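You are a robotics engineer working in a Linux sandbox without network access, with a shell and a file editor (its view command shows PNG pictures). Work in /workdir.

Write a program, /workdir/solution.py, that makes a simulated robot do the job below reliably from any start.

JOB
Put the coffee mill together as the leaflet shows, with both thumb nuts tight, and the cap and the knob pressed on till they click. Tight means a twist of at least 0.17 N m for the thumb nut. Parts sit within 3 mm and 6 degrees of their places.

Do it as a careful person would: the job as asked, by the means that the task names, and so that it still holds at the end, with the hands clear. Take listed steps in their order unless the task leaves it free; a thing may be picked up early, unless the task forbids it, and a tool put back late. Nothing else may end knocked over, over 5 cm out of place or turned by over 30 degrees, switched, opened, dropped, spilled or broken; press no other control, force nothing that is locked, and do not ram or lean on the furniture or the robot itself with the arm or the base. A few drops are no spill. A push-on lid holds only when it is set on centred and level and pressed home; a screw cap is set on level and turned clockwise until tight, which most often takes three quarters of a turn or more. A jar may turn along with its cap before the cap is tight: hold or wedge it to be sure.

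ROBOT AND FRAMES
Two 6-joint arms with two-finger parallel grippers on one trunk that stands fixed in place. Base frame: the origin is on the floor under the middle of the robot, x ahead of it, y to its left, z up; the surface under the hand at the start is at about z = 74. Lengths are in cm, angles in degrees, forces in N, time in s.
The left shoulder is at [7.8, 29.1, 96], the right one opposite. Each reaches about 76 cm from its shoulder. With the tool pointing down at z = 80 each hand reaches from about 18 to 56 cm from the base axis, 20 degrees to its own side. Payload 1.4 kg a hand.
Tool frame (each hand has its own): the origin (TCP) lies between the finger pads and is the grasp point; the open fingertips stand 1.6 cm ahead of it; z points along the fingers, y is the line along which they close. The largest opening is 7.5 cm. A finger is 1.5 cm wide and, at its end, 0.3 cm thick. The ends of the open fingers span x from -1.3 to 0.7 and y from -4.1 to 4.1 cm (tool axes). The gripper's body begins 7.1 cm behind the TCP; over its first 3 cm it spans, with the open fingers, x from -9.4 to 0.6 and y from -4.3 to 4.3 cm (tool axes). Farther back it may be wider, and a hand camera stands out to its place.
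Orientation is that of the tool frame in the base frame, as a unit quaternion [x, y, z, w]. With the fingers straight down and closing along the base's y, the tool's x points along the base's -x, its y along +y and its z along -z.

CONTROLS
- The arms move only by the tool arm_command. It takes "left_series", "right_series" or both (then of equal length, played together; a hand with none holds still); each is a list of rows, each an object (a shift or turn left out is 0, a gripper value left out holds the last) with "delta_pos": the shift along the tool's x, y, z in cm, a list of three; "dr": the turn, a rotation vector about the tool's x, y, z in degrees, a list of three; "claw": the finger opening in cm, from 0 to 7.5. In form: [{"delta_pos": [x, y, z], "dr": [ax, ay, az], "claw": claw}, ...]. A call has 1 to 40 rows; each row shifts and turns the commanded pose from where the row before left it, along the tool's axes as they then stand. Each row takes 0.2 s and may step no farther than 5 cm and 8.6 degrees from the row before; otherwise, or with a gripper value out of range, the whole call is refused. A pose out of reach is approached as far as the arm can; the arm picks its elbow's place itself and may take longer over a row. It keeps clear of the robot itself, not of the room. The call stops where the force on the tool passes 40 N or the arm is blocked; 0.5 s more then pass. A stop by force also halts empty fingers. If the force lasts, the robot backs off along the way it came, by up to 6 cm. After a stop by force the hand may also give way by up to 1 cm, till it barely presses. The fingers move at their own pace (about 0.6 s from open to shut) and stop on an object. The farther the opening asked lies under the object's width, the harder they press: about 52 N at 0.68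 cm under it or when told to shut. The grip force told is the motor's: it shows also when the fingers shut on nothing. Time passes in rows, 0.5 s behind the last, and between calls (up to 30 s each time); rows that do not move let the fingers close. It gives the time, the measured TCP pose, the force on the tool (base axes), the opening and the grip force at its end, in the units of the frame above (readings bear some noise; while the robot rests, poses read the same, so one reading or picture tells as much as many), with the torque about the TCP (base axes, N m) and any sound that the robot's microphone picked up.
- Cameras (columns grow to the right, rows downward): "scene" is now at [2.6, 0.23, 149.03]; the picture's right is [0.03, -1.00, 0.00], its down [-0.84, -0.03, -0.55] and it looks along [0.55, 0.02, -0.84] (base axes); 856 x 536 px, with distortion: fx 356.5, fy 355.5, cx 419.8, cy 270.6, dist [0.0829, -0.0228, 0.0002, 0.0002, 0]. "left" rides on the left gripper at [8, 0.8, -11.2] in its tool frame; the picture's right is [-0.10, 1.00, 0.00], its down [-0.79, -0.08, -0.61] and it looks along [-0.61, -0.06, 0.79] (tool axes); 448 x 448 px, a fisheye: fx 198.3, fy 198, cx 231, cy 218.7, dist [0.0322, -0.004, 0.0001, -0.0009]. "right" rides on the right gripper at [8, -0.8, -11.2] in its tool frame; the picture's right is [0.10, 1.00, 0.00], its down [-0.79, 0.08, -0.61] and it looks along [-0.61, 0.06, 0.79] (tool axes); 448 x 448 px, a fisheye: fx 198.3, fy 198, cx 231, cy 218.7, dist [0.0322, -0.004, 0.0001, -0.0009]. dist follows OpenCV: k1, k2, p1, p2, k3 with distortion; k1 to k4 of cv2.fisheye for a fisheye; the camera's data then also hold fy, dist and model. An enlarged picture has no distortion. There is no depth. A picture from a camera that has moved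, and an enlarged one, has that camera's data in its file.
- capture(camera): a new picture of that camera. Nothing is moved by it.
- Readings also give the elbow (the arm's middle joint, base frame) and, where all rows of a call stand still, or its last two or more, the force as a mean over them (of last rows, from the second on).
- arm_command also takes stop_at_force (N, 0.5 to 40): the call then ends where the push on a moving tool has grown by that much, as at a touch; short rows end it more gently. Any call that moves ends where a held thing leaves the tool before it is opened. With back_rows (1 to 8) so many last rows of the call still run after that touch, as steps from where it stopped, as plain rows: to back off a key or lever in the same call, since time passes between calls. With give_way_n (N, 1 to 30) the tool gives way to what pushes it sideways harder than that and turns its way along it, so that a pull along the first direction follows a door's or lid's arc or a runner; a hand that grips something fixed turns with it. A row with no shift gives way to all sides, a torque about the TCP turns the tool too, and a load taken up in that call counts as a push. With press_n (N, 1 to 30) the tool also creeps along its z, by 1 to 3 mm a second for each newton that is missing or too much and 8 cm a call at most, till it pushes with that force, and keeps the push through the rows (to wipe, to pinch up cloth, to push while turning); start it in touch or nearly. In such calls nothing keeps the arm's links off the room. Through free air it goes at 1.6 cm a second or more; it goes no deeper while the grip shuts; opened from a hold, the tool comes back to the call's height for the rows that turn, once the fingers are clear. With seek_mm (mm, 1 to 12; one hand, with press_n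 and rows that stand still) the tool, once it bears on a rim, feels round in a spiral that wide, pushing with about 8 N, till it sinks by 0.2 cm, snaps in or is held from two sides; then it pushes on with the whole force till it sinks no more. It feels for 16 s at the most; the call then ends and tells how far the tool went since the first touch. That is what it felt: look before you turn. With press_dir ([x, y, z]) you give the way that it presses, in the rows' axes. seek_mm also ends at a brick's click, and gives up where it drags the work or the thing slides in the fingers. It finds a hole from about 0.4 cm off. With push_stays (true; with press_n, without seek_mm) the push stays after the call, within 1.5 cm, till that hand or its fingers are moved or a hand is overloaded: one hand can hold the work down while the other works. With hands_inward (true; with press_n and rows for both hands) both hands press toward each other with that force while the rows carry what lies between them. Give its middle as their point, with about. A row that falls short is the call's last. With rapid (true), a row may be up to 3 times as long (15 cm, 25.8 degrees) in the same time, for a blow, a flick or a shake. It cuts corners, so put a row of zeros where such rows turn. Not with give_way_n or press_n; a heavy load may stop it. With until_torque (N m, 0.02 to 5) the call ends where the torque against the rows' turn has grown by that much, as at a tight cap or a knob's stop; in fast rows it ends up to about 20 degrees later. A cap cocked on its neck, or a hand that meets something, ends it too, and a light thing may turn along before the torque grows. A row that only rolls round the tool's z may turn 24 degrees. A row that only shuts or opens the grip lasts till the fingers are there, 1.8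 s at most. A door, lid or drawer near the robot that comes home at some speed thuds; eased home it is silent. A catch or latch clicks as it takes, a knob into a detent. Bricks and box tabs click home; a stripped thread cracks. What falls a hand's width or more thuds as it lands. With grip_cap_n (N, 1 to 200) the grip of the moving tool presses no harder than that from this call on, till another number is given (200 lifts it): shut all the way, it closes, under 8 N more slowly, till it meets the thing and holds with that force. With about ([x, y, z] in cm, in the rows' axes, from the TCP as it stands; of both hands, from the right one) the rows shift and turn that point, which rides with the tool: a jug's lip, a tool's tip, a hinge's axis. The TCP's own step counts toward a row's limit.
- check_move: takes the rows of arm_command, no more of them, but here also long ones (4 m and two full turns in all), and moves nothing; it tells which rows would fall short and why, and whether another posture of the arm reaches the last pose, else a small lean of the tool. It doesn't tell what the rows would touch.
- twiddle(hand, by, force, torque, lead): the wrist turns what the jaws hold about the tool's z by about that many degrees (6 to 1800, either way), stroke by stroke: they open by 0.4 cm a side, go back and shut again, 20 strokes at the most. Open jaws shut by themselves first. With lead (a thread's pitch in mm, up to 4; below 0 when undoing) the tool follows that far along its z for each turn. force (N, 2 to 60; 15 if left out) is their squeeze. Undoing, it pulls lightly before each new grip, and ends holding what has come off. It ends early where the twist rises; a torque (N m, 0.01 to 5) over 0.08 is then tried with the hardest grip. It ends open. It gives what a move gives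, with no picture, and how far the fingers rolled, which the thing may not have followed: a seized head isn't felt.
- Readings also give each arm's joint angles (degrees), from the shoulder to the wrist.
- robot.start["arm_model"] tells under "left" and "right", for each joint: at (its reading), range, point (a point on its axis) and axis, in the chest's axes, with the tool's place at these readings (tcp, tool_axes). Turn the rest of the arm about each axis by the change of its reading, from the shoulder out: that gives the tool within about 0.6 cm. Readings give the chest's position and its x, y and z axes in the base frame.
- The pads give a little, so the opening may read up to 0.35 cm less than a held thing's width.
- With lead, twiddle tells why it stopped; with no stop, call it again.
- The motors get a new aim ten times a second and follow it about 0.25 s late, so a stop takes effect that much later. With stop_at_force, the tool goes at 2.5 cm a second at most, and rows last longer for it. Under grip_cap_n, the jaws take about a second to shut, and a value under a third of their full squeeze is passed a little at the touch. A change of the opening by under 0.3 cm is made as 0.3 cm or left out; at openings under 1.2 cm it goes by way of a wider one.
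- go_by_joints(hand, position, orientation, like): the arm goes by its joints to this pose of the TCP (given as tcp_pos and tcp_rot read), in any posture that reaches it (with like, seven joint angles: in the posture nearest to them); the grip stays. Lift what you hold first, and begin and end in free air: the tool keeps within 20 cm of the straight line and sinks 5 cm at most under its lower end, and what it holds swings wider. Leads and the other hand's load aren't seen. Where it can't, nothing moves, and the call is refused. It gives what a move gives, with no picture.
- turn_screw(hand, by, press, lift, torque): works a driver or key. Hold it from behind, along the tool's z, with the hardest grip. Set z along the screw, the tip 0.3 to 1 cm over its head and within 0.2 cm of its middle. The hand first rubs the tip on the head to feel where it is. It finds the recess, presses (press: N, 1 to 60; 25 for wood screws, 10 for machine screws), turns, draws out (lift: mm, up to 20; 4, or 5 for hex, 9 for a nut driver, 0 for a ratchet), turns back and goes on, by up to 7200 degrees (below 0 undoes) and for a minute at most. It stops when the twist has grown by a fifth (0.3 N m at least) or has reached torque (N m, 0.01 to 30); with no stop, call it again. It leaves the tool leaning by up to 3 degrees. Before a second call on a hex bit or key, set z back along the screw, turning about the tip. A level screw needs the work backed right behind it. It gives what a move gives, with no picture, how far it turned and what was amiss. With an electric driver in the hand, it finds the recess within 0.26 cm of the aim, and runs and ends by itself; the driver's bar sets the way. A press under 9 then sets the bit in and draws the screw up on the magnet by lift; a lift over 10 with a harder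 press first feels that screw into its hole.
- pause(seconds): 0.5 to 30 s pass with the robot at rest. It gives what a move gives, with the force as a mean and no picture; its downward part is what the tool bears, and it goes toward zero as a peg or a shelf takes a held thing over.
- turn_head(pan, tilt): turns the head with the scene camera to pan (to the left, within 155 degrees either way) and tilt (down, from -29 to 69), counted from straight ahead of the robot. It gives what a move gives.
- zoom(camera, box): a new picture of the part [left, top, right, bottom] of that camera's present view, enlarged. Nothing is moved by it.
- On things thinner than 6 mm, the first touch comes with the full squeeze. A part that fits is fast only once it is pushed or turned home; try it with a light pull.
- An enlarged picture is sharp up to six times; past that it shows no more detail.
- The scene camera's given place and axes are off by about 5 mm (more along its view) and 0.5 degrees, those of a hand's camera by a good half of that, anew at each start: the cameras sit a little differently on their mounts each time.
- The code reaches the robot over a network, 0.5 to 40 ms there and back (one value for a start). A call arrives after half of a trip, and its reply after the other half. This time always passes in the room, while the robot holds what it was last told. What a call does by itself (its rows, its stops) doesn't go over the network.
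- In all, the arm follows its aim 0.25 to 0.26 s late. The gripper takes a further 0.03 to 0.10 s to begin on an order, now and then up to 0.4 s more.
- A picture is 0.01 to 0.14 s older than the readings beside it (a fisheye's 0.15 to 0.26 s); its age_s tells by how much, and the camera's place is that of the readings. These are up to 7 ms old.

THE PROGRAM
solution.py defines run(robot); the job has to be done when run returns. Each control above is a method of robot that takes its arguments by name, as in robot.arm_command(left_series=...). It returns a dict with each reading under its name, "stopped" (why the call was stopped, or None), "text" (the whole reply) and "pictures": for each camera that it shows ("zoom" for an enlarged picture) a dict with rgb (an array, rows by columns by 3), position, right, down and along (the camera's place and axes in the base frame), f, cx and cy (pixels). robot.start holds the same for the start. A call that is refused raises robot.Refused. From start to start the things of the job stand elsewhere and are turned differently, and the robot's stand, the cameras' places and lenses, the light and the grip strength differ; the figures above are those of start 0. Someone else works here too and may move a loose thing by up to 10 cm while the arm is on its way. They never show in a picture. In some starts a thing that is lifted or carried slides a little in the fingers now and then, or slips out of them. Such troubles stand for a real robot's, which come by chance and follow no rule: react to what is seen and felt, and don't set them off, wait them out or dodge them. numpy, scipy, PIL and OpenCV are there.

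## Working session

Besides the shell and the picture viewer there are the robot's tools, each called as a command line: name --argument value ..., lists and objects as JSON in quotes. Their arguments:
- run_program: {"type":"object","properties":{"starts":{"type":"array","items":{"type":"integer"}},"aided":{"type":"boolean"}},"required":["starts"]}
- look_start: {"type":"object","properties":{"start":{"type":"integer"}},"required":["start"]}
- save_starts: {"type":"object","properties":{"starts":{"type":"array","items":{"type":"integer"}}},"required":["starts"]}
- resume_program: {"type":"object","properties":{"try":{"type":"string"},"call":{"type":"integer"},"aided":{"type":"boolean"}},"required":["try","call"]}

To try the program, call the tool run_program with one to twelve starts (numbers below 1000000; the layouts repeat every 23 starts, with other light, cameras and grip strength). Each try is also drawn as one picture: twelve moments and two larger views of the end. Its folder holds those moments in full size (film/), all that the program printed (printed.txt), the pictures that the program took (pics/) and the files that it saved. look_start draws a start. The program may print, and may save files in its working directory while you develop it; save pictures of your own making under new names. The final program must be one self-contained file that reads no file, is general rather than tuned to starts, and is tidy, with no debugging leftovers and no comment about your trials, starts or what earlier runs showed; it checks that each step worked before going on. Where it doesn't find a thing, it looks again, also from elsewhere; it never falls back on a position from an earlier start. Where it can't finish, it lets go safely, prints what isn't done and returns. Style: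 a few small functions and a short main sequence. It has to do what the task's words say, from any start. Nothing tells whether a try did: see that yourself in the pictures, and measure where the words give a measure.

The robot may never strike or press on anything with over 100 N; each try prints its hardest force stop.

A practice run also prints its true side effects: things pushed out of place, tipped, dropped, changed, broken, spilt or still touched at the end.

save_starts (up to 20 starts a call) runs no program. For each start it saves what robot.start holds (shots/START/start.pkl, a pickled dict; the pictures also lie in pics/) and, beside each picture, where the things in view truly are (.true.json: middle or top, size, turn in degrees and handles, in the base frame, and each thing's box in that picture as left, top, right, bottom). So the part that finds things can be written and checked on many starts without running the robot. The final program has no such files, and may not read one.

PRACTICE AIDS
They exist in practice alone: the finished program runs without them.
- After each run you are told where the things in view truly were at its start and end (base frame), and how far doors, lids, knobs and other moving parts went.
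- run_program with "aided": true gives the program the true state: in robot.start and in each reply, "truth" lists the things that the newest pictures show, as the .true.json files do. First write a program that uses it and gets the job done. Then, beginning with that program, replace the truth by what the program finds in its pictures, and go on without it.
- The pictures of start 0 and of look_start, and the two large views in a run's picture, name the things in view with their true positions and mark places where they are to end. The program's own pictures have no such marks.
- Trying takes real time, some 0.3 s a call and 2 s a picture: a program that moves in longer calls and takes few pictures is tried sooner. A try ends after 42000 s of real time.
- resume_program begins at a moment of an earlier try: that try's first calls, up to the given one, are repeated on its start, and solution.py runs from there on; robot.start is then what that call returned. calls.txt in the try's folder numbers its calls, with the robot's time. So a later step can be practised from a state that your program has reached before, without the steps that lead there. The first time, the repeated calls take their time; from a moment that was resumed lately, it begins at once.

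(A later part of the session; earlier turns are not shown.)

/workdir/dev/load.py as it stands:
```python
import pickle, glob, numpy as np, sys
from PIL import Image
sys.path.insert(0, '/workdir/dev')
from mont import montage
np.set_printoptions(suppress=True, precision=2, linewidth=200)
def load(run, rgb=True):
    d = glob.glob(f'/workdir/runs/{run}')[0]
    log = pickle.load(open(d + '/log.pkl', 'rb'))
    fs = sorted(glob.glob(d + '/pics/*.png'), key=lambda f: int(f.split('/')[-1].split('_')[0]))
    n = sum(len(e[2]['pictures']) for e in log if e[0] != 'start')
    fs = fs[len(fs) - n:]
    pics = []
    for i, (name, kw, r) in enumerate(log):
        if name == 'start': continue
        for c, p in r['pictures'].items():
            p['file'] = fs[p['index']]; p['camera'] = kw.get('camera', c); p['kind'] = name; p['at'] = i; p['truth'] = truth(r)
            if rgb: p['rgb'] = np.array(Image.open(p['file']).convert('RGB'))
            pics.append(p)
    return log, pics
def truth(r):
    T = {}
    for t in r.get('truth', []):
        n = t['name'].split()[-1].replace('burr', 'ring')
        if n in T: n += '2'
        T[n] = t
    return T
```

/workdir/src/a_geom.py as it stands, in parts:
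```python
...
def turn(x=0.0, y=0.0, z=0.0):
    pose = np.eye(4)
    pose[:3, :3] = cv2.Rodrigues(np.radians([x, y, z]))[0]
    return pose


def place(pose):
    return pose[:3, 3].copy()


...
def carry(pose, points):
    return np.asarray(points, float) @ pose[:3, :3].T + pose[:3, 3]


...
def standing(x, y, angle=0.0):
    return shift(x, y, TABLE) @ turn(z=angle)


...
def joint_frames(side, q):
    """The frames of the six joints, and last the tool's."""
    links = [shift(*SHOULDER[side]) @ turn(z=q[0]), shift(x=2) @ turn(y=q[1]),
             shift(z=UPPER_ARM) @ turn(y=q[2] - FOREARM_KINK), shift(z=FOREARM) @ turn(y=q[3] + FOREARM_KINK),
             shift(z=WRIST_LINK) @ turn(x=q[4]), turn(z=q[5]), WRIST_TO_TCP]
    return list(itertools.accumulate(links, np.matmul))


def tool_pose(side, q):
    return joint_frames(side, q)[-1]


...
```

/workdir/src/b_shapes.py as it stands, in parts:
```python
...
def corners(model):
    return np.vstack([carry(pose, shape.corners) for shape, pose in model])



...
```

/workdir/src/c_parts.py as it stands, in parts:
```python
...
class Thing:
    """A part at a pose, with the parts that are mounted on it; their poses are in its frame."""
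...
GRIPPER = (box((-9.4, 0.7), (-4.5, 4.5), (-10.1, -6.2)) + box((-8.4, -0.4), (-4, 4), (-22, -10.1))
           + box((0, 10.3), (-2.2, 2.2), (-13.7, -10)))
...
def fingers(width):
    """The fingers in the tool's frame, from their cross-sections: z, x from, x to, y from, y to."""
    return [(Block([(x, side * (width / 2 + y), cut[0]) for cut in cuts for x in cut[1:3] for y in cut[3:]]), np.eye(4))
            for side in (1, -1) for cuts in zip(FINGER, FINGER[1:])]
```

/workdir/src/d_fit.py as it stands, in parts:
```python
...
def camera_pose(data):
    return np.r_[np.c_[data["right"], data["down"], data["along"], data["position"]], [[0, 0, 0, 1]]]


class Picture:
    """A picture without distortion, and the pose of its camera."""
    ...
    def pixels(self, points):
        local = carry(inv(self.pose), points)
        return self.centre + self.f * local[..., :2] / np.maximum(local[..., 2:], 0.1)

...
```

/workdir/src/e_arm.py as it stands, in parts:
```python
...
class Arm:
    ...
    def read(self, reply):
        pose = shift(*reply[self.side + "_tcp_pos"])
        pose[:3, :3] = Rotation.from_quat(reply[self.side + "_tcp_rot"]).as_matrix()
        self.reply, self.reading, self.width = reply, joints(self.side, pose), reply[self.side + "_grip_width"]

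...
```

```bash
cd /workdir && cat src/f_plan.py dev/lay.py dev/t11.py dev/rec.py
```

```text
# ---------------------------------------------------------------- how each part is gripped, and where it goes

ROUND = range(0, 360, 15)
LEANS = (0, 10, 20, 28, 35, 41, 46, 50)


@dataclass
class Grip:
    pose: np.ndarray  # of the tool, in the part's frame
    width: float
    dislike: float


def grip_pose(point, heading, lean):
    """The tool with the lowest edge of its fingertips level with a point, and their faces about it."""
    slant = np.sin(np.radians(lean))
    return shift(*point) @ turn(z=heading) @ hand_pose([0.8 * slant - 0.15, 0, 0.6 * slant], 0, lean)


def grips(point, width, headings=ROUND, dislike=0, leans=LEANS):
    return [Grip(grip_pose(point, heading, lean), width, dislike + abs(lean - 20) / 3) for heading in headings for lean in leans]


GRIPS = {
    "case": grips((0, 0, DECK - 1.5), 3.2),
    "shaft": grips((0, 0, 9.2), 0.89),
    "ring": grips((0, 0, 1.8), 4.03),
    "hopper": grips((0, 0, 3.2), 1.9, (-30, -15, 0, 15, 30, 150, 165, 180, 195, 210))
    + [grip for end in (0, 180) for angle in (-40, -20, 20, 40)
       for grip in grips(carry(turn(z=end + angle), (3.44, 0, 3.4)), 0.31, [end + angle - 90 * np.sign(angle)], 25)],
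    "nut": grips((0, 0, 0.45), 2.35),
    "lid": grips((0, 0, 0.95), 2.4),
    "spacer": grips((0, 0, 0.25), 1.8),
    "crank": grips((0, 0, 0.25), 1.78, (0, 180)) + grips((8.21, 0, 1.1), 0.58, dislike=25),
    "cap": grips((0, 0, 0.3), 1.57),
    "knob": grips((0, 0, 1.7), 2.9),
    "drawer": grips((0, -4.1, 1.1), 6.29, [90]) + grips((0, 0, 1.6), 5.49, (90, 270), 10)
    + grips((0, 5.9, 2), 0.33, (0, 180), 25, LEANS[:5]),
}


@dataclass
class Seat:
    base: str  # the part that it goes on
    places: list  # in the base's frame
    turns: range  # in which it looks the same
    way: float  # how far it slides to get there
    axes: np.ndarray = field(default_factory=shift)  # in which it slides down z

    def before(self, distance):
        return shift(*self.axes[:3, 2] * distance)


PIN = 8.21
SHUT = -2.13
SEATS = {
    "shaft": Seat("case", [shift(z=5.4)], ROUND[::6], 4.3),
    "ring": Seat("case", [shift(z=8.15)], ROUND, 10.65),
    "hopper": Seat("case", [shift(z=DECK) @ turn(z=45)], ROUND[::12], 9.1),
    "nut": Seat("case", [shift(5, 5, 10.7), shift(-5, -5, 10.7)], ROUND, 0.8),
    "lid": Seat("case", [shift(z=13.92)], ROUND, 4.9),
    "spacer": Seat("case", [shift(z=15.62)], ROUND, 3.2),
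    "crank": Seat("shaft", [shift(z=11.23)], ROUND[:1], 2.2),
    "cap": Seat("case", [shift(z=18)], ROUND, 0.8),
    "knob": Seat("crank", [shift(PIN, 0, 1.08)], ROUND, 1),
    "drawer": Seat("case", [shift(0, SHUT - 3, 1.38)], ROUND[:1], 7, turn(x=90)),
}

# ---------------------------------------------------------------- choosing poses that suit the arms

BODY = np.c_[corners(GRIPPER), np.ones(len(GRIPPER) * 8)].T
STAND_FRONT, STAND_TOP = 16, 86
ENOUGH = 6


def comfort(side, poses):
    """What an arm has to spare at tool poses: degrees at its joints, or fifths of a cm from the table and the stand."""
    q = joints(side, poses)
    spare = np.minimum((q - LOWEST) * [1, 1, 0.5, 1, 1, 1], HIGHEST - q).min(-1)
    x, z = poses[..., 0, :] @ BODY, poses[..., 2, :] @ BODY
    return np.minimum(spare, 5 * np.minimum(z - TABLE, np.maximum(x - STAND_FRONT, z - STAND_TOP)).min(-1))


def comforts(side, ways, kind):
    """The least comfort along each of a part's ways (rows) in each of its grips (columns)."""
    return comfort(side, np.array(ways)[:, :, None] @ np.array([grip.pose for grip in GRIPS[kind]])).min(1)


def room(side, q, hand, points):
    """How far an arm, with these blocks for its hand, stays from the points."""
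    frames = joint_frames(side, q)
    return min(clearance(blocks, frames[k], points) for blocks, k in ((GRIPPER + hand, 6), (WRIST_SHAPE, 3), (FOREARM_SHAPE, 2)))


def free(side, poses, width, points):
    """Whether an arm keeps clear of the points at these tool poses; its fingertips may come close from above."""
    tips, roots = fingers(width)[::2], fingers(width)[1::2]
    return all(room(side, joints(side, pose), roots, points) > 0.5 and clearance(tips, shift(z=0.7) @ pose, points) > 0.3
               for pose in poses)


def opening(grip):
    return min(grip.width + 1.5, 7.5)


def hover(kind, grip):
    """How far the tool has to rise from a grip for its fingertips to be above the part."""
    return SURFACE[kind][:, 2].max() - carry(grip.pose, (0.6, 0, 1.6))[2] + 0.5


def plan_carry(thing, ways, points, least=ENOUGH):
    """The arm, the grip and the number of the way that suit best to pick a thing up and put it in; or None."""
    choices, blocked = [], set()
    for side in SHOULDER:
        picks, puts = comforts(side, [[thing.pose]], thing.kind), comforts(side, ways, thing.kind)
        values = np.minimum(picks, puts).clip(0, 25) + (picks + puts) / 20 - [grip.dislike for grip in GRIPS[thing.kind]]
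        choices += [(values[k, n], side, n, k) for k, n in np.argwhere(np.minimum(picks, puts) > least)]
    for _, side, n, k in sorted(choices, reverse=True):
        grip = GRIPS[thing.kind][n]
        lifts = [shift(z=z) @ thing.pose @ grip.pose for z in (0, hover(thing.kind, grip) + 2)]
        if (side, n) in blocked or not free(side, lifts, opening(grip) + 0.6, points):
            blocked.add((side, n))
        elif free(side, np.array(ways[k]) @ grip.pose, grip.width + 0.8, points):
            return side, grip, k


def plan_stopover(thing, ways, points, coming, table):
    """A free spot on the table from which a thing can go one of its ways later on, and the plan to get it there."""
    spots = np.array([standing(x, y, angle) for x in range(26, 62, 3) for y in range(-42, 43, 3) for angle in ROUND[::2]
                      if table.margin([x, y]) > 2])
    outlines = np.array([carry(spot, corners(thing.model)[::3])[:, :2] for spot in spots])
    gaps = KDTree(np.vstack([points, coming])[:, :2]).query(outlines, distance_upper_bound=6)[0]
    gaps = np.minimum(gaps, table.margin(outlines)).min(1).clip(0, 6)
    spots, gaps = spots[gaps > 2], gaps[gaps > 2]
    there, dislike = {side: comforts(side, spots[:, None], thing.kind) for side in SHOULDER}, [g.dislike for g in GRIPS[thing.kind]]
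    values = 3 * gaps - 0.2 * norm(spots[:, :3, 3] - place(thing.pose), axis=1)
    for ends in [[thing.pose]], ways:
        both = np.array([np.minimum(there[side], comforts(side, ends, thing.kind).max(0)) for side in SHOULDER])
        values += np.where(both > 0, both.clip(0, 20) - dislike, -999).max((0, 2))
    for spot in spots[[k for k in np.argsort(-values) if values[k] > -500][:1500:5]]:
        if plan_carry(Thing(thing.kind, spot), ways, coming):
            plan = plan_carry(thing, [[spot]], points) or plan_carry(thing, [[spot]], points, 0)
            if plan:
                return spot, plan
    raise Trouble(f"no arm can bring the {thing.kind} to its place")


# ---------------------------------------------------------------- choosing where to build the mill


def seated(kind):
    """A part as it is to sit on the case."""
    if kind == "case":
        return Thing(kind, np.eye(4))
    return Thing(kind, seated(SEATS[kind].base).pose @ SEATS[kind].places[0])


def ways_in(kind, base, places):
    """For each of the places on a base, and each turn: a part's pose when it is home, and before it slides there."""
    seat = SEATS[kind]
    return np.array([[base @ seat.before(distance) @ spot @ turn(z=angle) for distance in (0, seat.way + 1.5)]
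                     for spot in places for angle in seat.turns])


def clear_of(poses, width, *kinds):
    """Which of these tool poses, in the case's frame, keep the hand clear of some of the mill's parts."""
    hand, points = fingers(width) + GRIPPER, np.vstack([seated(kind).points for kind in kinds])
    points = points[points[:, 2] > DECK + 1]
    return np.reshape([clearance(hand, pose, points) > 0.6 for pose in poses.reshape(-1, 4, 4)], poses.shape[:-2])


STROKES = np.array([[grip_pose((0, 0, 0.4), -heading, lean) for heading in range(0, 360, 10)] for lean in (20, 10, 30, 0, 40)])
STROKE_FREE = clear_of(shift(5, 5, 10) @ STROKES, 3.3, "shaft", "hopper")
PINCHES = np.array([[hand_pose((PIN, 0, 2), heading, 90) @ turn(z=roll) @ shift(0.4, 0, 1.3 - back) for back in (0, 4.5)]
                    for roll in (90, -90) for heading in range(40, 321, 10)])
PINCHES = PINCHES[clear_of(seated("crank").pose @ PINCHES, 7, "case", "hopper", "lid", "shaft", "cap").all(1)]
PUSHES = np.array([[hand_pose((0, SHUT - 6.06 - out, 3.2), heading, lean) @ shift(0.55) for out in (0, 4.5)]
                   for heading in (90, 75, 105, 60, 120) for lean in (42, 38)])


def stroke_lengths(side, nuts):
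    """For a nut, or many, whose -x -y side is the shaft's: the degrees that a stroke can turn from each of its starts."""
    usable = (comfort(side, nuts[..., None, None, :, :] @ shift(z=1) @ STROKES) > ENOUGH) & STROKE_FREE
    return 10 * (np.cumprod([np.roll(usable, -k, -1) for k in range(19)], 0, np.int8).sum(0) - 1)


def workable(site, least):
    """Whether every step can be done on a mill that stands there."""
    def suits(ways):
        return any(comfort(side, ways).min(1).max() > least for side in SHOULDER)

    def held(kind):
        ways = ways_in(kind, site @ seated(SEATS[kind].base).pose, SEATS[kind].places)[:2]
        return ways[:, :, None] @ np.array([grip.pose for grip in GRIPS[kind] if grip.dislike < 6][2:])

    return (suits(site @ PUSHES) and suits(site @ seated("crank").pose @ PINCHES)
            and all(suits(held(kind)) for kind in ("drawer", "crank", "hopper", "knob")))


def swept(case, spot, thing):
    """How far a thing stays from the case while that slides to a spot and turns there."""
    points = corners(thing.shapes)
    stops = np.linspace(0, 1, 10)[:, None, None] * carry(inv(case.pose), [*spot, TABLE])
    sliding = np.abs(carry(inv(case.pose), points) - stops)[..., :2].max(-1).min() - 6.8
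    return min(sliding, norm(points[:, :2] - spot, axis=1).min() - 9.6)


def choose_site(case, things, table):
    """The workable pose of the case that costs the least time for sliding it, clearing its way and turning the nuts."""
    (holder,), (shaft,) = ([thing for thing in things if thing.kind == kind] for kind in ("holder", "shaft"))
    sites, costs = [standing(*place(case.pose)[:2], yaw(case.pose))], [0]
    for spot in itertools.product(range(32, 58, 2), range(-44, 24, 2)):
        if table.margin(spot) > 8.5 and swept(case, spot, holder) > 1:
            extra = sum(swept(case, spot, thing) < 2 or norm(SHOULDER[nearer(thing)][:2] - spot) > 56 for thing in things)
            for angle in range(0, 360, 10):
                if max(comfort(side, standing(*spot, angle) @ PUSHES).min(1).max() for side in SHOULDER) > ENOUGH:
                    sites.append(standing(*spot, angle))
                    costs.append(40 + 40 * extra + norm(gap(case.pose, sites[-1]) * [4, 4, 0, 0, 0, 0.6], 1))
    for half in 0, 180:
        nuts = np.array(sites) @ turn(z=half) @ SEATS["nut"].places[0]
        costs += 15000 / (np.max([stroke_lengths(side, nuts).max((1, 2)) for side in SHOULDER], 0) - 30).clip(1)
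    for least, k in itertools.product((ENOUGH + 6, ENOUGH + 2), np.argsort(costs)):
        ways = ways_in("shaft", sites[k], SEATS["shaft"].places)
        if costs[k] < 3000 and workable(sites[k], least) and plan_carry(shaft, ways, Thing("case", sites[k]).points):
            return sites[k]
    raise Trouble("there is no place on the table where the arms can build the mill")


def nearer(thing):
    return "left" if thing.pose[1, 3] > 0 else "right"


def plan_slide(case, site, points):
    """The arm and the grip that slide and turn the case farthest towards the site, and the poses that it passes."""
    slid = nudged(case.pose, gap(case.pose, site) * [1, 1, 0, 0, 0, 0])
    way, choices = np.array([case.pose, *line(case.pose, slid, 1), *line(slid, site, 2)]), []
    for side in SHOULDER:
        for grip, spare in zip(GRIPS["case"], np.minimum.accumulate(comforts(side, way[:, None], "case")).T):
            if spare[1] > 2:
                count = np.sum(spare >= min(spare[1], ENOUGH))
                choices.append((3 * count + min(spare[count - 1], 20) - grip.dislike, side, grip, way[:count]))
    for _, side, grip, poses in sorted(choices, key=lambda choice: -choice[0]):
        if free(side, poses[::2] @ grip.pose, grip.width, around(points[points[:, 2] > TABLE + 5], 1)):
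            return side, grip, poses
    raise Trouble("no arm can move the case")


import sys,glob,time,json
sys.path.insert(0,'/workdir/dev')
from load import *
for f in sorted(glob.glob('/workdir/src/[a-z]_*.py')): exec(compile(open(f).read(),f,'exec'))
def true_pose(n, t):
    T = shift(*t['centre'][:2], t['foot_top_z'][0]) @ turn(z=t['yaw'])
    return T @ shift(-4.2) if n == 'crank' else T @ turn(z=45) if n == 'hopper' else T
def layout(s):
    log,pics=load(f'005_start{s}' if s else '010_start0',False); T={}
    for e in log[:12]: T.update(truth(e[2]))
    return [Thing(n.strip('2'),true_pose(n.strip('2'),t)) for n,t in T.items() if n!='leaflet']
class Hull:
    def __init__(s,things): s.e=ConvexHull(np.vstack([t.points[:,:2] for t in things])).equations
    def margin(s,p): return 2-(np.asarray(p)@s.e[:,:2].T+s.e[:,2]).max(-1)
import time; t=time.time()
from lay import *
print('import',time.time()-t)
for s in range(13):
    th=layout(s); tab=Hull(th); case=[t for t in th if t.kind=='case'][0]; th.remove(case); t=time.time()
    try: site=choose_site(case,th,tab)
    except Trouble as e: print(s,e); continue
    print(s,len(th),place(case.pose)[:2],round(yaw(case.pose)),'->',place(site)[:2],round(yaw(site)),[[int(stroke_lengths(sd,site@turn(z=h)@shift(5,5,10.7)).max()) for sd in SHOULDER] for h in (0,180)],[x.kind for x in th if swept(case,place(site)[:2],x)<2],round(time.time()-t,1))
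# ---- dev only: record all calls
import pickle, time, traceback
np.set_printoptions(suppress=True, precision=2, linewidth=220)
class Rec:
    def __init__(s, robot):
        s.robot, s.start, s.Refused, s.log, s.npic, s.truth = robot, robot.start, robot.Refused, [], 0, {}
        s.keep('start', {}, robot.start)
    def keep(s, name, kw, r):
        e = {k: v for k, v in r.items() if k != 'pictures'}
        e['pictures'] = {c: {k: v for k, v in p.items() if k != 'rgb'} for c, p in r['pictures'].items()}
        if name != 'start':
            for p in e['pictures'].values():
                p['index'] = s.npic; s.npic += 1
        seen = set()
        for t in r.get('truth', []):
            n = t['name'].split()[-1].replace('burr', 'ring')
            if n in seen: n += '2'
            seen.add(n); s.truth[n] = t
        s.log.append((name, kw, e))
    def __getattr__(s, name):
        def call(**kw):
            r = getattr(s.robot, name)(**kw); s.keep(name, kw, r); return r
        return call
    def note(s, what, **kw):
        s.log.append(('note', dict(what=what, **kw), {'pictures': {}}))
    def ncalls(s):
        return sum(1 for e in s.log if e[0] not in ('note', 'start'))
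    def save(s):
        pickle.dump(s.log, open('log.pkl', 'wb'))
def extra(r):
    skip = ('tcp_', 'contact_force', 'wrist_torque', 'grip_width', 'grip_force', 'joint angles', 'elbow', 'chest', 'head pan', 'joints allow', 'mean force')
    return [l for l in r['text'].split('\n') if not any(k in l[:32] for k in skip)]
def run(robot):
    global REC
    REC = Rec(robot); t0 = time.time()
    try:
        main(REC)
    except Exception:
        traceback.print_exc(); print(traceback.format_exc())
    finally:
        REC.save(); print('real', round(time.time() - t0), 'cpu', round(time.process_time()), 'pics', REC.npic)
```

```bash
cd /workdir && cat dev/exp.py dev/load.py dev/mont.py; ls tmp runs; ls runs/005_start8 runs/005_start8/pics
```

```text
# ---- experiment helpers
def true_pose(n, t):
    T = shift(*t['centre'][:2], t['foot_top_z'][0]) @ turn(z=t['yaw'])
    return T @ shift(-4.2) if n == 'crank' else T @ turn(z=45) if n == 'hopper' else T
NP = [0]; BASE = [0]
def show(pic, *items):
    im = (255 * (pic.rgb / 255.)**0.7).astype(np.uint8).copy()
    for k, (model, pose, others) in enumerate(items):
        for u in pic.trace(model, pose, others, 5)[0]: cv2.circle(im, tuple(np.round(u * 16).astype(int)), 9, [(0, 255, 0), (255, 0, 255), (0, 255, 255)][k % 3], -1, cv2.LINE_AA, 4)
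    if pic.size[0] == 448: im = im[::-1, ::-1]
    cv2.imwrite(f'v{NP[0]:03d}.jpg', im[:, :, ::-1], [cv2.IMWRITE_JPEG_QUALITY, 93]); NP[0] += 1
    return NP[0] - 1
def tip_pose(point, heading, lean):
    return hand_pose(point, heading, lean) @ shift(z=-1.6)
def upright(pose, z): return shift(*place(pose)[:2], z) @ turn(z=yaw(pose))
def swing(arm, goal, **kw):
    a, b = arm.angles + arm.sag, arm.posture(goal)
    n = int(np.abs(b - a).max() / 5) + 3
    arm.play([a + (b - a) * (1 - np.cos(np.pi * k / n)) / 2 for k in range(1, n + 1)] + [b] * 2, **kw)
def park(arm): swing(arm, tool_pose(arm.side, [80 if arm.side == 'left' else -80, -35, 125, 55, 0, 0]))
def see(arm, model, guess, loose, name='', others=(), turnable=3, lean=0.):
    others = arm.hand() + list(others)
    sl = arm.slopes(place(guess)); own = np.sqrt(np.diag(sl @ arm.doubt @ sl.T))
    spread = np.hypot(own * [0.5, 0.5, 1, 1, 1, 0.5], [loose, loose, .1, .2 + lean, .2 + lean, turnable])
    pic = arm.picture(around(corners(posed(model, guess)), 0.5 + 2 * spread[0]))
    fit = locate(model, guess, pic, spread, others)
    free = refine(model, fit.pose, [pic], np.array([2, 2, 2, 5, 5, 5.]), others, reach=4)
    size = np.ptp(corners(model), axis=0).max(); s = .1 + 6 / size + lean
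    if free.share > .5:
        seen = inv(pic.pose) @ free.pose
        arm.learn(free.pose, guess, [1.5 + loose, 1.5 + loose, .07 + .3 / size, s, s, 3 + turnable * 3])
        pic.pose = arm.pose @ arm.mount
        fit = refine(model, pic.pose @ seen, [pic], np.array([2, 2, .08, .15 + lean, .15 + lean, 5]), others, upright(pic.pose @ seen, guess[2, 3]), reach=3)
    print(f'see {name} v{show(pic, (model, fit.pose, others))} {fit.share:.2f} free', gap(guess, free.pose), 'fit', gap(guess, fit.pose), 'offs', arm.offsets)
    return upright(fit.pose, fit.pose[2, 3]) if not lean else fit.pose
def tell(robot, *names):
    r = robot.capture(camera='scene')
    for n in names:
        t = robot.truth[n]; print('TRUE', n, t['centre'], t['foot_top_z'], t['yaw'], {k: v for k, v in t.items() if 'tilt' in k or 'lean' in k})
GRASP = dict(shaft=(9.4, .9), ring=(1.7, 4.03), hopper=(3.2, 1.9), nut=(.45, 2.42), lid=(.95, 2.4), spacer=(.25, 1.8), crank=(.25, 1.78), cap=(.25, 1.57), knob=(1.7, 2.9))
def pick(arm, name, heading=None, lean=20, gapw=1.6, force=200):
    kind = name.strip('2'); model = MODEL[kind]; P = true_pose(kind, arm.robot.truth[name]); z0 = P[2, 3]
    z, w = GRASP[kind]; z += .6 * np.sin(np.radians(lean)) * (z < 1.5 or kind == 'hopper')
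    oth = posed(MODEL['holder'], shift(z=-1) @ P) if kind == 'shaft' else ()
    G = lambda P: tip_pose(carry(P, [0, 0, z]), outward(arm.side, place(P)) if heading is None else yaw(P) + heading, lean)
    top = corners(model)[:, 2].max() - z
    high = joints(arm.side, shift(z=top + 3) @ G(P)); high[1] -= 18; high[3] += 10
    swing(arm, tool_pose(arm.side, high), claw=w + gapw)
    swing(arm, shift(z=top + 3) @ G(P))
    P = see(arm, model, P, .8, name, oth, lean=2. * (kind == 'shaft'))
    arm.settle(shift(z=top + .7) @ G(P), .2); P[2, 3] = z0
    P = see(arm, model, P, .15, name, oth, lean=2. * (kind == 'shaft'))
    arm.ease(G(P)); print('at', gap(G(P), arm.pose)); held = inv(arm.pose) @ P
    arm.grip(0, force); print('width', arm.width, arm.reply[arm.side + '_grip_force'])
    arm.move(shift(z=3) @ arm.pose, .5)
    held = in_hand(arm, model, held, .15)
    swing(arm, tool_pose(arm.side, high))
    return held
def in_hand(arm, model, held, loose=.1, others=()):
    P = arm.pose @ held; others = arm.hand() + list(others)
    pic = arm.picture(around(corners(posed(model, P)), .8))
    fit = locate(model, P, pic, [loose] * 3 + [2, 2, 2], others)
    print(f'held v{show(pic, (model, fit.pose, others))} {fit.share:.2f}', gap(P, fit.pose))
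    return inv(arm.pose) @ fit.pose
def feel(arm, centre, twist=0):
    z0 = arm.pose[2, 3]; spots = np.mgrid[-.45:.46:.03, -.45:.46:.03].reshape(2, -1).T; odds = np.exp(-(spots**2).sum(1) / 2 / .15**2)
    for k in range(16):
        odds *= 1 - .9 * np.exp(-((spots - gap(centre, arm.pose)[:2])**2).sum(1) / 2 / .07**2)
        aim = spots[odds.argmax()]; P = lambda z: arm.posture(shift(*aim, z) @ centre)
        arm.play([arm.posture(shift(z=.5) @ arm.pose)] * 2 + [P(z) + s for z, s in zip(np.linspace(.3, .05, 8), SHAKE)] + [P(-.2), P(-.5)] + list(P(-.55) + SHAKE[3:]) + [P(-.55)] * 2)
        print('    peck', aim, gap(centre, arm.pose)[:3], extra(arm.reply)[1:])
        if arm.pose[2, 3] < z0 - .25: return True
    return False
def lower(arm, goal, twist=0, slack=.15):
    while (left := arm.pose[2, 3] - goal[2, 3]) > .1:
        step = min(left + .1, .6); P = lambda z: arm.posture(shift(z=left - z) @ goal)
        arm.play([P(z) + .6 * s for z, s in zip(np.linspace(0, step, 6), np.resize([SHAKE[0], -SHAKE[0]], (6, 6)))] + list(P(step) + SHAKE[4:]) + [P(step)] * 2); now = arm.pose[2, 3] - goal[2, 3]
        print('  low', gap(goal, arm.pose)[:3], extra(arm.reply)[1:])
        if left - now < step / 2 and (now < slack or not feel(arm, shift(z=now) @ goal, twist)): break
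    return arm.pose[2, 3] - goal[2, 3]
def at(arm, P, held, h=None):
    if h is None: h = outward(arm.side, place(P))
    return P @ turn(z=h - bearing(-(P @ inv(held))[:, 0])) @ inv(held)
def letgo(arm, up=5, more=1.2):
    arm.sag = np.zeros(6); P = arm.pose
    arm.follow([P] * 3, claw=arm.width + more); arm.move(shift(z=up) @ P, .7)
def see_mill(arm, parts, C, others=(), top=10):
    others = arm.hand() + list(others); model = MODEL['case'] + [s for n, P in parts.items() for s in posed(MODEL[n.strip('2')], P)]
    pic = arm.picture(around(carry(C, [[5, 5, DECK], [-5, -5, DECK], [5, -5, DECK], [-5, 5, DECK], [0, 0, top]]), 2))
    fit = locate(model, C, pic, [.3, .3, .2, .7, .7, 1], others)
    free = refine(model, fit.pose, [pic], np.array([2, 2, 2, 5, 5, 5.]), others, reach=3)
    seen = inv(pic.pose) @ free.pose; v = show(pic, (model, free.pose, others))
    arm.learn(free.pose, upright(C, 74), [1.5, 1.5, .07, .2, .2, 9]); N = arm.pose @ arm.mount @ seen
    print(f'mill v{v} {free.share:.2f} f {pic.f:.0f}', gap(C, free.pose), gap(C, N))
    return N
def snap(arm, points, *items):
    print('snap v%d' % show(arm.picture(points), *items))
def keep(name, arms, **kw):
    st = dict(kw, call=BASE[0] + arms[0].robot.ncalls(), truth=arms[0].robot.truth, arms={a.side: (a.offsets, a.doubt, a.aim, a.mount) for a in arms}, lens={c: {k: (v if k != 'rgb' else v.shape) for k, v in p.items()} for c, p in arms[0].robot.start['pictures'].items()})
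    pickle.dump(st, open(name + '.pkl', 'wb')); print('KEPT', name, 'call', st['call'])
def restore(robot, blob):
    import base64
    st = pickle.loads(base64.b64decode(blob)); robot.truth = st['truth']; BASE[0] = st.get('call', 48)
    robot.start['pictures'] = {c: dict(p, rgb=np.zeros(p['rgb'], np.uint8)) for c, p in st['lens'].items()}
    arms = [Arm(robot, s) for s in ('left', 'right')]
    for a in arms: a.offsets, a.doubt, a.aim, a.mount = st['arms'][a.side]
    return arms, st
import pickle, glob, numpy as np, sys
from PIL import Image
sys.path.insert(0, '/workdir/dev')
from mont import montage
np.set_printoptions(suppress=True, precision=2, linewidth=200)
def load(run, rgb=True):
    d = glob.glob(f'/workdir/runs/{run}')[0]
    log = pickle.load(open(d + '/log.pkl', 'rb'))
    fs = sorted(glob.glob(d + '/pics/*.png'), key=lambda f: int(f.split('/')[-1].split('_')[0]))
    n = sum(len(e[2]['pictures']) for e in log if e[0] != 'start')
    fs = fs[len(fs) - n:]
    pics = []
    for i, (name, kw, r) in enumerate(log):
        if name == 'start': continue
        for c, p in r['pictures'].items():
            p['file'] = fs[p['index']]; p['camera'] = kw.get('camera', c); p['kind'] = name; p['at'] = i; p['truth'] = truth(r)
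            if rgb: p['rgb'] = np.array(Image.open(p['file']).convert('RGB'))
            pics.append(p)
    return log, pics
def truth(r):
    T = {}
    for t in r.get('truth', []):
        n = t['name'].split()[-1].replace('burr', 'ring')
        if n in T: n += '2'
        T[n] = t
    return T
import sys, numpy as np
from PIL import Image, ImageDraw
def montage(items, cols, out, size=None, labels=None):
    ims=[Image.open(i).convert('RGB') if isinstance(i,str) else (Image.fromarray(i) if isinstance(i,np.ndarray) else i) for i in items]
    if size is None: size=ims[0].size
    rows=(len(ims)+cols-1)//cols
    M=Image.new('RGB',(cols*size[0],rows*size[1]))
    for k,im in enumerate(ims):
        s=min(size[0]/im.size[0],size[1]/im.size[1])
        im=im.resize((int(im.size[0]*s),int(im.size[1]*s)),Image.LANCZOS)
        if labels:
            d=ImageDraw.Draw(im); d.rectangle([0,0,7*len(str(labels[k]))+4,12],fill=(0,0,0)); d.text((2,0),str(labels[k]),fill=(255,255,0))
        M.paste(im,((k%cols)*size[0],(k//cols)*size[1]))
    M.save(out)
if __name__=='__main__':
    out,cols,w,h=sys.argv[1],int(sys.argv[2]),int(sys.argv[3]),int(sys.argv[4])
    fs=sys.argv[5:]
    montage(fs,cols,out,(w,h),[ '/'.join(f.split('/')[-3::2])[:-4] for f in fs])
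runs:
001_start0
003_start0
004_start0
005_start1
005_start10
005_start11
005_start12
005_start2
005_start3
005_start4
005_start5
005_start6
005_start7
005_start8
005_start9
006_start0
006_start23
006_start46
007_start0
008_start0
008_start23
009_start0
010_start0
011_start0
012_start0
013_start0
014_start0
015_start0
016_start0
017_start0
018_start0
019_start0
020_start0
021_start0
022_start0
023_start0

tmp:
a.png
a.py
b.png
m.png
main.py
main_drawer.py
runs/005_start8:
calls.txt
film
film.png
log.pkl
pics
printed.txt
solution.py

runs/005_start8/pics:
000_left.json
000_left.png
000_right.json
000_right.png
000_scene.json
000_scene.png
006_scene.json
006_scene.png
007_zoom.json
007_zoom.png
008_zoom.json
008_zoom.png
009_zoom.json
009_zoom.png
010_zoom.json
010_zoom.png
011_zoom.json
011_zoom.png
012_zoom.json
012_zoom.png
013_zoom.json
013_zoom.png
014_zoom.json
014_zoom.png
015_zoom.json
015_zoom.png
016_zoom.json
016_zoom.png
017_zoom.json
017_zoom.png
018_zoom.json
018_zoom.png
019_zoom.json
019_zoom.png
020_zoom.json
020_zoom.png
021_zoom.json
021_zoom.png
022_zoom.json
022_zoom.png
023_zoom.json
023_zoom.png
024_zoom.json
024_zoom.png
```

View /workdir/start0/pics/000_scene.png

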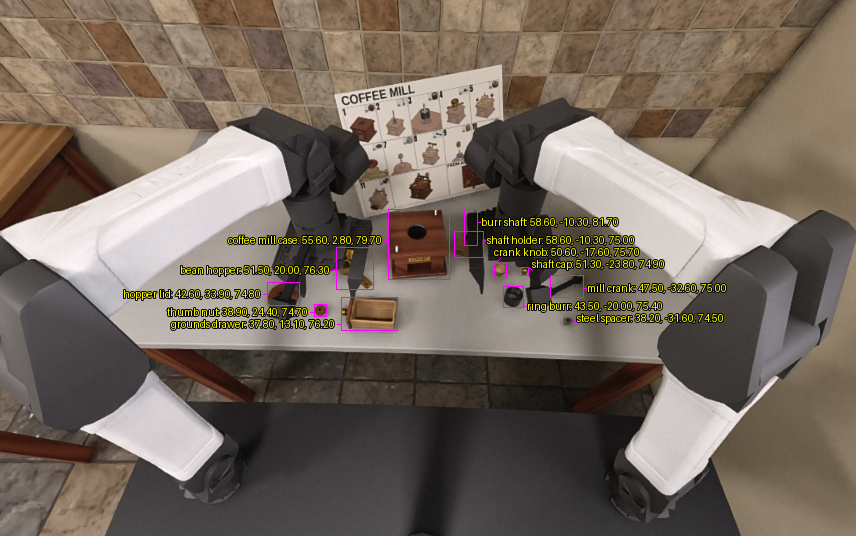

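```bash
cd /workdir/dev && sed -i 's/for e in log\[:12\]: T.update(truth(e\[2\]))/for e in (log if s else log[:6]): T.update(truth(e[2]))/' lay.py && OMP_NUM_THREADS=1 python t11.py; python - <<'E'
from load import *
log,pics=load('005_start8',False)
for e in log[:8]: print(e[0], list(truth(e[2]).keys()))
print(truth(log[6][2]).get('leaflet'), truth(log[6][2]).get('case'))
E
```

```text
import 0.7883150577545166
0 12 [55.6  2.8] -83 -> [46.  2.] -130 [[20, 110], [130, 20]] ['hopper', 'drawer'] 2.7
1 12 [62.2  0. ] -180 -> [50.  2.] -140 [[30, 120], [110, 0]] ['ring', 'spacer', 'nut'] 2.7
2 12 [55.3  0.8] -152 -> [50.  0.] -140 [[20, 120], [110, 10]] [] 4.3
3 12 [42.3  4.9] 115 -> [42.  4.] 30 [[110, 10], [70, 150]] [] 2.0
4 12 [ 53.9 -11.1] 153 -> [46. -8.] -130 [[-10, 110], [130, 70]] [] 4.4
5 12 [ 42.5 -28. ] -3 -> [ 36. -16.] -10 [[60, 100], [50, 170]] ['drawer', 'nut'] 6.0
6 12 [58.2 -2.3] 17 -> [50. -2.] -130 [[0, 110], [120, 30]] ['nut'] 3.0
7 12 [50.8 12. ] 29 -> [44.  8.] 20 [[90, -10], [90, 160]] [] 3.4
start ['case', 'shaft', 'ring', 'hopper', 'lid', 'spacer', 'crank', 'drawer', 'nut', 'nut2', 'cap', 'knob']
arm_command ['case', 'shaft', 'ring', 'hopper', 'lid', 'spacer', 'crank', 'drawer', 'nut', 'nut2', 'cap', 'knob']
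note []
arm_command ['case', 'shaft', 'ring', 'hopper', 'lid', 'spacer', 'crank', 'drawer', 'nut', 'nut2', 'cap', 'knob']
note []
turn_head ['case', 'shaft', 'ring', 'hopper', 'lid', 'spacer', 'crank', 'drawer', 'nut', 'nut2', 'cap', 'knob']
capture ['case', 'shaft', 'ring', 'hopper', 'lid', 'spacer', 'crank', 'drawer', 'nut', 'nut2', 'cap', 'knob']
zoom ['case', 'shaft', 'ring', 'hopper', 'lid', 'spacer', 'crank', 'drawer', 'nut', 'nut2', 'cap', 'knob']
None {'name': 'coffee mill case', 'centre': [54.9, -3.6, 79.7], 'size': [13.6, 13.6, 11.5], 'yaw': -110.0, 'tilt': 0, 'foot_top_z': [74.0, 85.5]}Traceback (most recent call last):
  File "/workdir/dev/t11.py", line 6, in <module>
    try: site=choose_site(case,th,tab)
              ~~~~~~~~~~~^^^^^^^^^^^^^
  File "/workdir/src/f_plan.py", line 210, in choose_site
    (holder,), (shaft,) = ([thing for thing in things if thing.kind == kind] for kind in ("holder", "shaft"))
    ^^^^^^^^^
ValueError: not enough values to unpack (expected 1, got 0)
```

```bash
cd /workdir && python dev/mont.py tmp/m.png 3 640 400 $(for s in 1 2 3 4 5 6 7 8 9 10 11 12; do ls runs/005_start$s/pics/00[4-7]_scene.png; done)
```

```text
(no output)
```

View /workdir/tmp/m.png

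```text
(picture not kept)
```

```bash
cd /workdir/dev && python - <<'E'
s=open('lay.py').read()
s=s.replace("    return [Thing(n.strip","    if 'holder' not in T: T['holder']=dict(T['shaft'],foot_top_z=[74,76])\n    return [Thing(n.strip")
open('lay.py','w').write(s)
E
sed -i 's/for s in range(13):/for s in range(8,13):/' t11.py; OMP_NUM_THREADS=1 python t11.py
```

```text
import 0.6203052997589111
8 12 [54.9 -3.6] -110 -> [50.  0.] -130 [[10, 110], [120, 20]] [] 4.4
9 12 [ 52.3 -21.1] -135 -> [ 52.3 -21.1] -135 [[-10, 90], [-10, 70]] [] 2.1
10 12 [ 57.3 -24.2] -113 -> [ 46. -24.] -160 [[-10, 120], [-10, 100]] ['spacer'] 0.8
11 12 [ 44.3 -28.1] -92 -> [ 40. -14.] -30 [[20, 100], [90, 170]] ['crank'] 2.5
12 12 [56.5 16.3] 5 -> [40. 14.] 0 [[100, -10], [100, 160]] ['drawer', 'nut'] 1.3
```

```bash
cd /workdir/dev && cat ../runs/005_start3/calls.txt | head -8 | cut -c1-250; OMP_NUM_THREADS=1 python - <<'E'
from lay import *
q=[-80,-35,125,55,0,0]
P=tool_pose('right',q); print(P, carry(P,corners(GRIPPER+fingers(7.5))).min(0), carry(P,corners(GRIPPER+fingers(7.5))).max(0))
print([place(f) for f in joint_frames('right',q)])
for s in range(0,13):
    log,pics=load(f'005_start{s}' if s else '010_start0',False); T={}
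    for e in (log if s else log[:6]): T.update(truth(e[2]))
    print(s, T['shaft']['yaw'], T['shaft']['tilt'], T.get('holder',{}).get('yaw'), T.get('leaflet'))
for s,px in ((3,[(1565,63),(1858,228),(1830,285),(1440,127),(1632,292),(1592,135),(1680,183)]),(9,[(1586,42),(1918,207),(1443,121),(1630,303),(1645,150),(1775,209)])):
    log,pics=load(f'005_start{s}',False); p=[p for p in pics if p['kind']=='capture'][0]
    u=(np.array(px,float)-[1280,0])*856/638.8
    K=np.array([[p['f'],0,p['cx']],[0,p['fy'],p['cy']],[0,0,1]])
    n=cv2.undistortPoints(u[:,None],K,np.array(p['dist']))[:,0]; C=camera_pose(p)
    r=np.c_[n,np.ones(len(n))]@C[:3,:3].T; print(s,(place(C)+r*((74-C[2,3])/r[:,2:]))[:,:2].round().tolist())
E
```

```text
1 7.2 s arm_command
2 15.7 s arm_command
3 16.6 s arm_command
4 17.6 s turn_head
5 17.7 s capture
6 17.7 s zoom
7 17.7 s zoom
8 17.7 s zoom
[[ -0.14   0.98   0.1    9.74]
 [  0.81   0.17  -0.56 -51.21]
 [ -0.57   0.    -0.82 101.43]
 [  0.     0.     0.     1.  ]] [  2.65 -56.07  99.76] [ 16.6  -34.78 124.27]
[array([  6., -30.,  96.]), array([  6.35, -31.97,  96.  ]), array([  3.72, -17.06, 117.63]), array([  7.97, -41.18, 123.64]), array([  8.71, -45.36, 117.58]), array([  8.71, -45.36, 117.58]), array([  9.74, -51.21, 101.43])]
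0 -109.0 0 -109.0 None
1 -56.0 0 -56.0 None
2 -58.0 0 -58.0 None
3 -108.0 0 -108.0 None
4 -97.0 0 -97.0 None
5 -72.0 0 -72.0 None
6 -64.0 0 -64.0 None
7 -102.0 0 -102.0 None
8 -102.0 0 None None
9 -134.0 0 -134.0 None
10 -59.0 0 -59.0 None
11 -62.0 0 -62.0 None
12 -118.0 0 -118.0 None
3 [[137.0, 15.0], [39.0, -84.0], [22.0, -67.0], [87.0, 65.0], [19.0, -11.0], [83.0, 0.0], [58.0, -32.0]]
9 [[132.0, 3.0], [47.0, -90.0], [83.0, 53.0], [20.0, -9.0], [70.0, -17.0], [47.0, -52.0]]
```

```bash
cd /workdir/dev && cat > t12.py <<'E'
from lay import *
from scipy.optimize import least_squares
data={1:[(239,143),(361,134),(363,31),(219,40)],2:[(880,139),(1013,126),(1015,15),(860,27)],3:[(1592,135),(1679,183),(1729,98),(1619,55)],4:[(301,561),(409,561),(425,475),(300,475)],5:[(967,555),(1099,564),(1131,458),(977,451)],
6:[(1557,548),(1678,548),(1692,450),(1551,450)],8:[(853,947),(979,957),(987,856),(842,845)],9:[(1645,950),(1775,1009),(1857,906),(1691,849)]}
rays={}
def undist(p):
    K=np.array([[p['f'],0,p['cx']],[0,p['fy'],p['cy']],[0,0,1]]); K2=K.copy(); K2[1,1]=p['f']
    return Picture(dict(p,rgb=cv2.undistort(p['rgb'],K,np.array(p['dist']),None,K2))),K
for s,px in data.items():
    log,pics=load(f'005_start{s}'); p=[p for p in pics if p['kind']=='capture'][0]
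    u=(np.array(px,float)-[640*((s-1)%3),400*((s-1)//3)])*856/638.8
    pic,K=undist(p)
    n=cv2.undistortPoints(u[:,None],K,np.array(p['dist']))[:,0]*p['f']+pic.centre
    def f(x):
        w,h,a=x[3:]; P=standing(*x[:3])@turn(y=a)
        return (pic.pixels(carry(P,[(0,w/2,0),(0,-w/2,0),(0,-w/2,h),(0,w/2,h)]))-n).ravel()
    r=least_squares(f,[70,0,0,40,30,30]); print(s,r.x,np.abs(r.fun).max())
E
OMP_NUM_THREADS=1 python t12.py; python mont.py ../tmp/m.png 2 856 536 ../runs/005_start9/pics/009_zoom.png ../runs/005_start9/pics/010_zoom.png ../runs/005_start3/pics/009_zoom.png ../runs/005_start9/pics/000_right.png
```

```text
1 [75.25  4.29  6.32 42.42 30.38 31.34] 0.6215501878693885
2 [75.54  1.58  7.53 42.24 30.1  32.85] 0.3544491102954339
3 [ 70.43 -15.68 -37.88  40.83  30.3   31.51] 0.7993394941145766
4 [ 68.86 -16.78  -0.84  43.36  30.27  34.69] 0.43245434346536626
5 [ 66.03 -26.12  -6.25  42.64  30.54  33.68] 0.9079406425562411
6 [71.29 -8.22 -0.23 42.11 29.53 33.15] 0.3300831314753623
8 [69.68 13.13 -5.63 43.14 30.17 33.3 ] 1.2636464067141446
9 [ 58.21 -34.87 -34.86  41.72  30.39  33.52] 1.831555390693893
```

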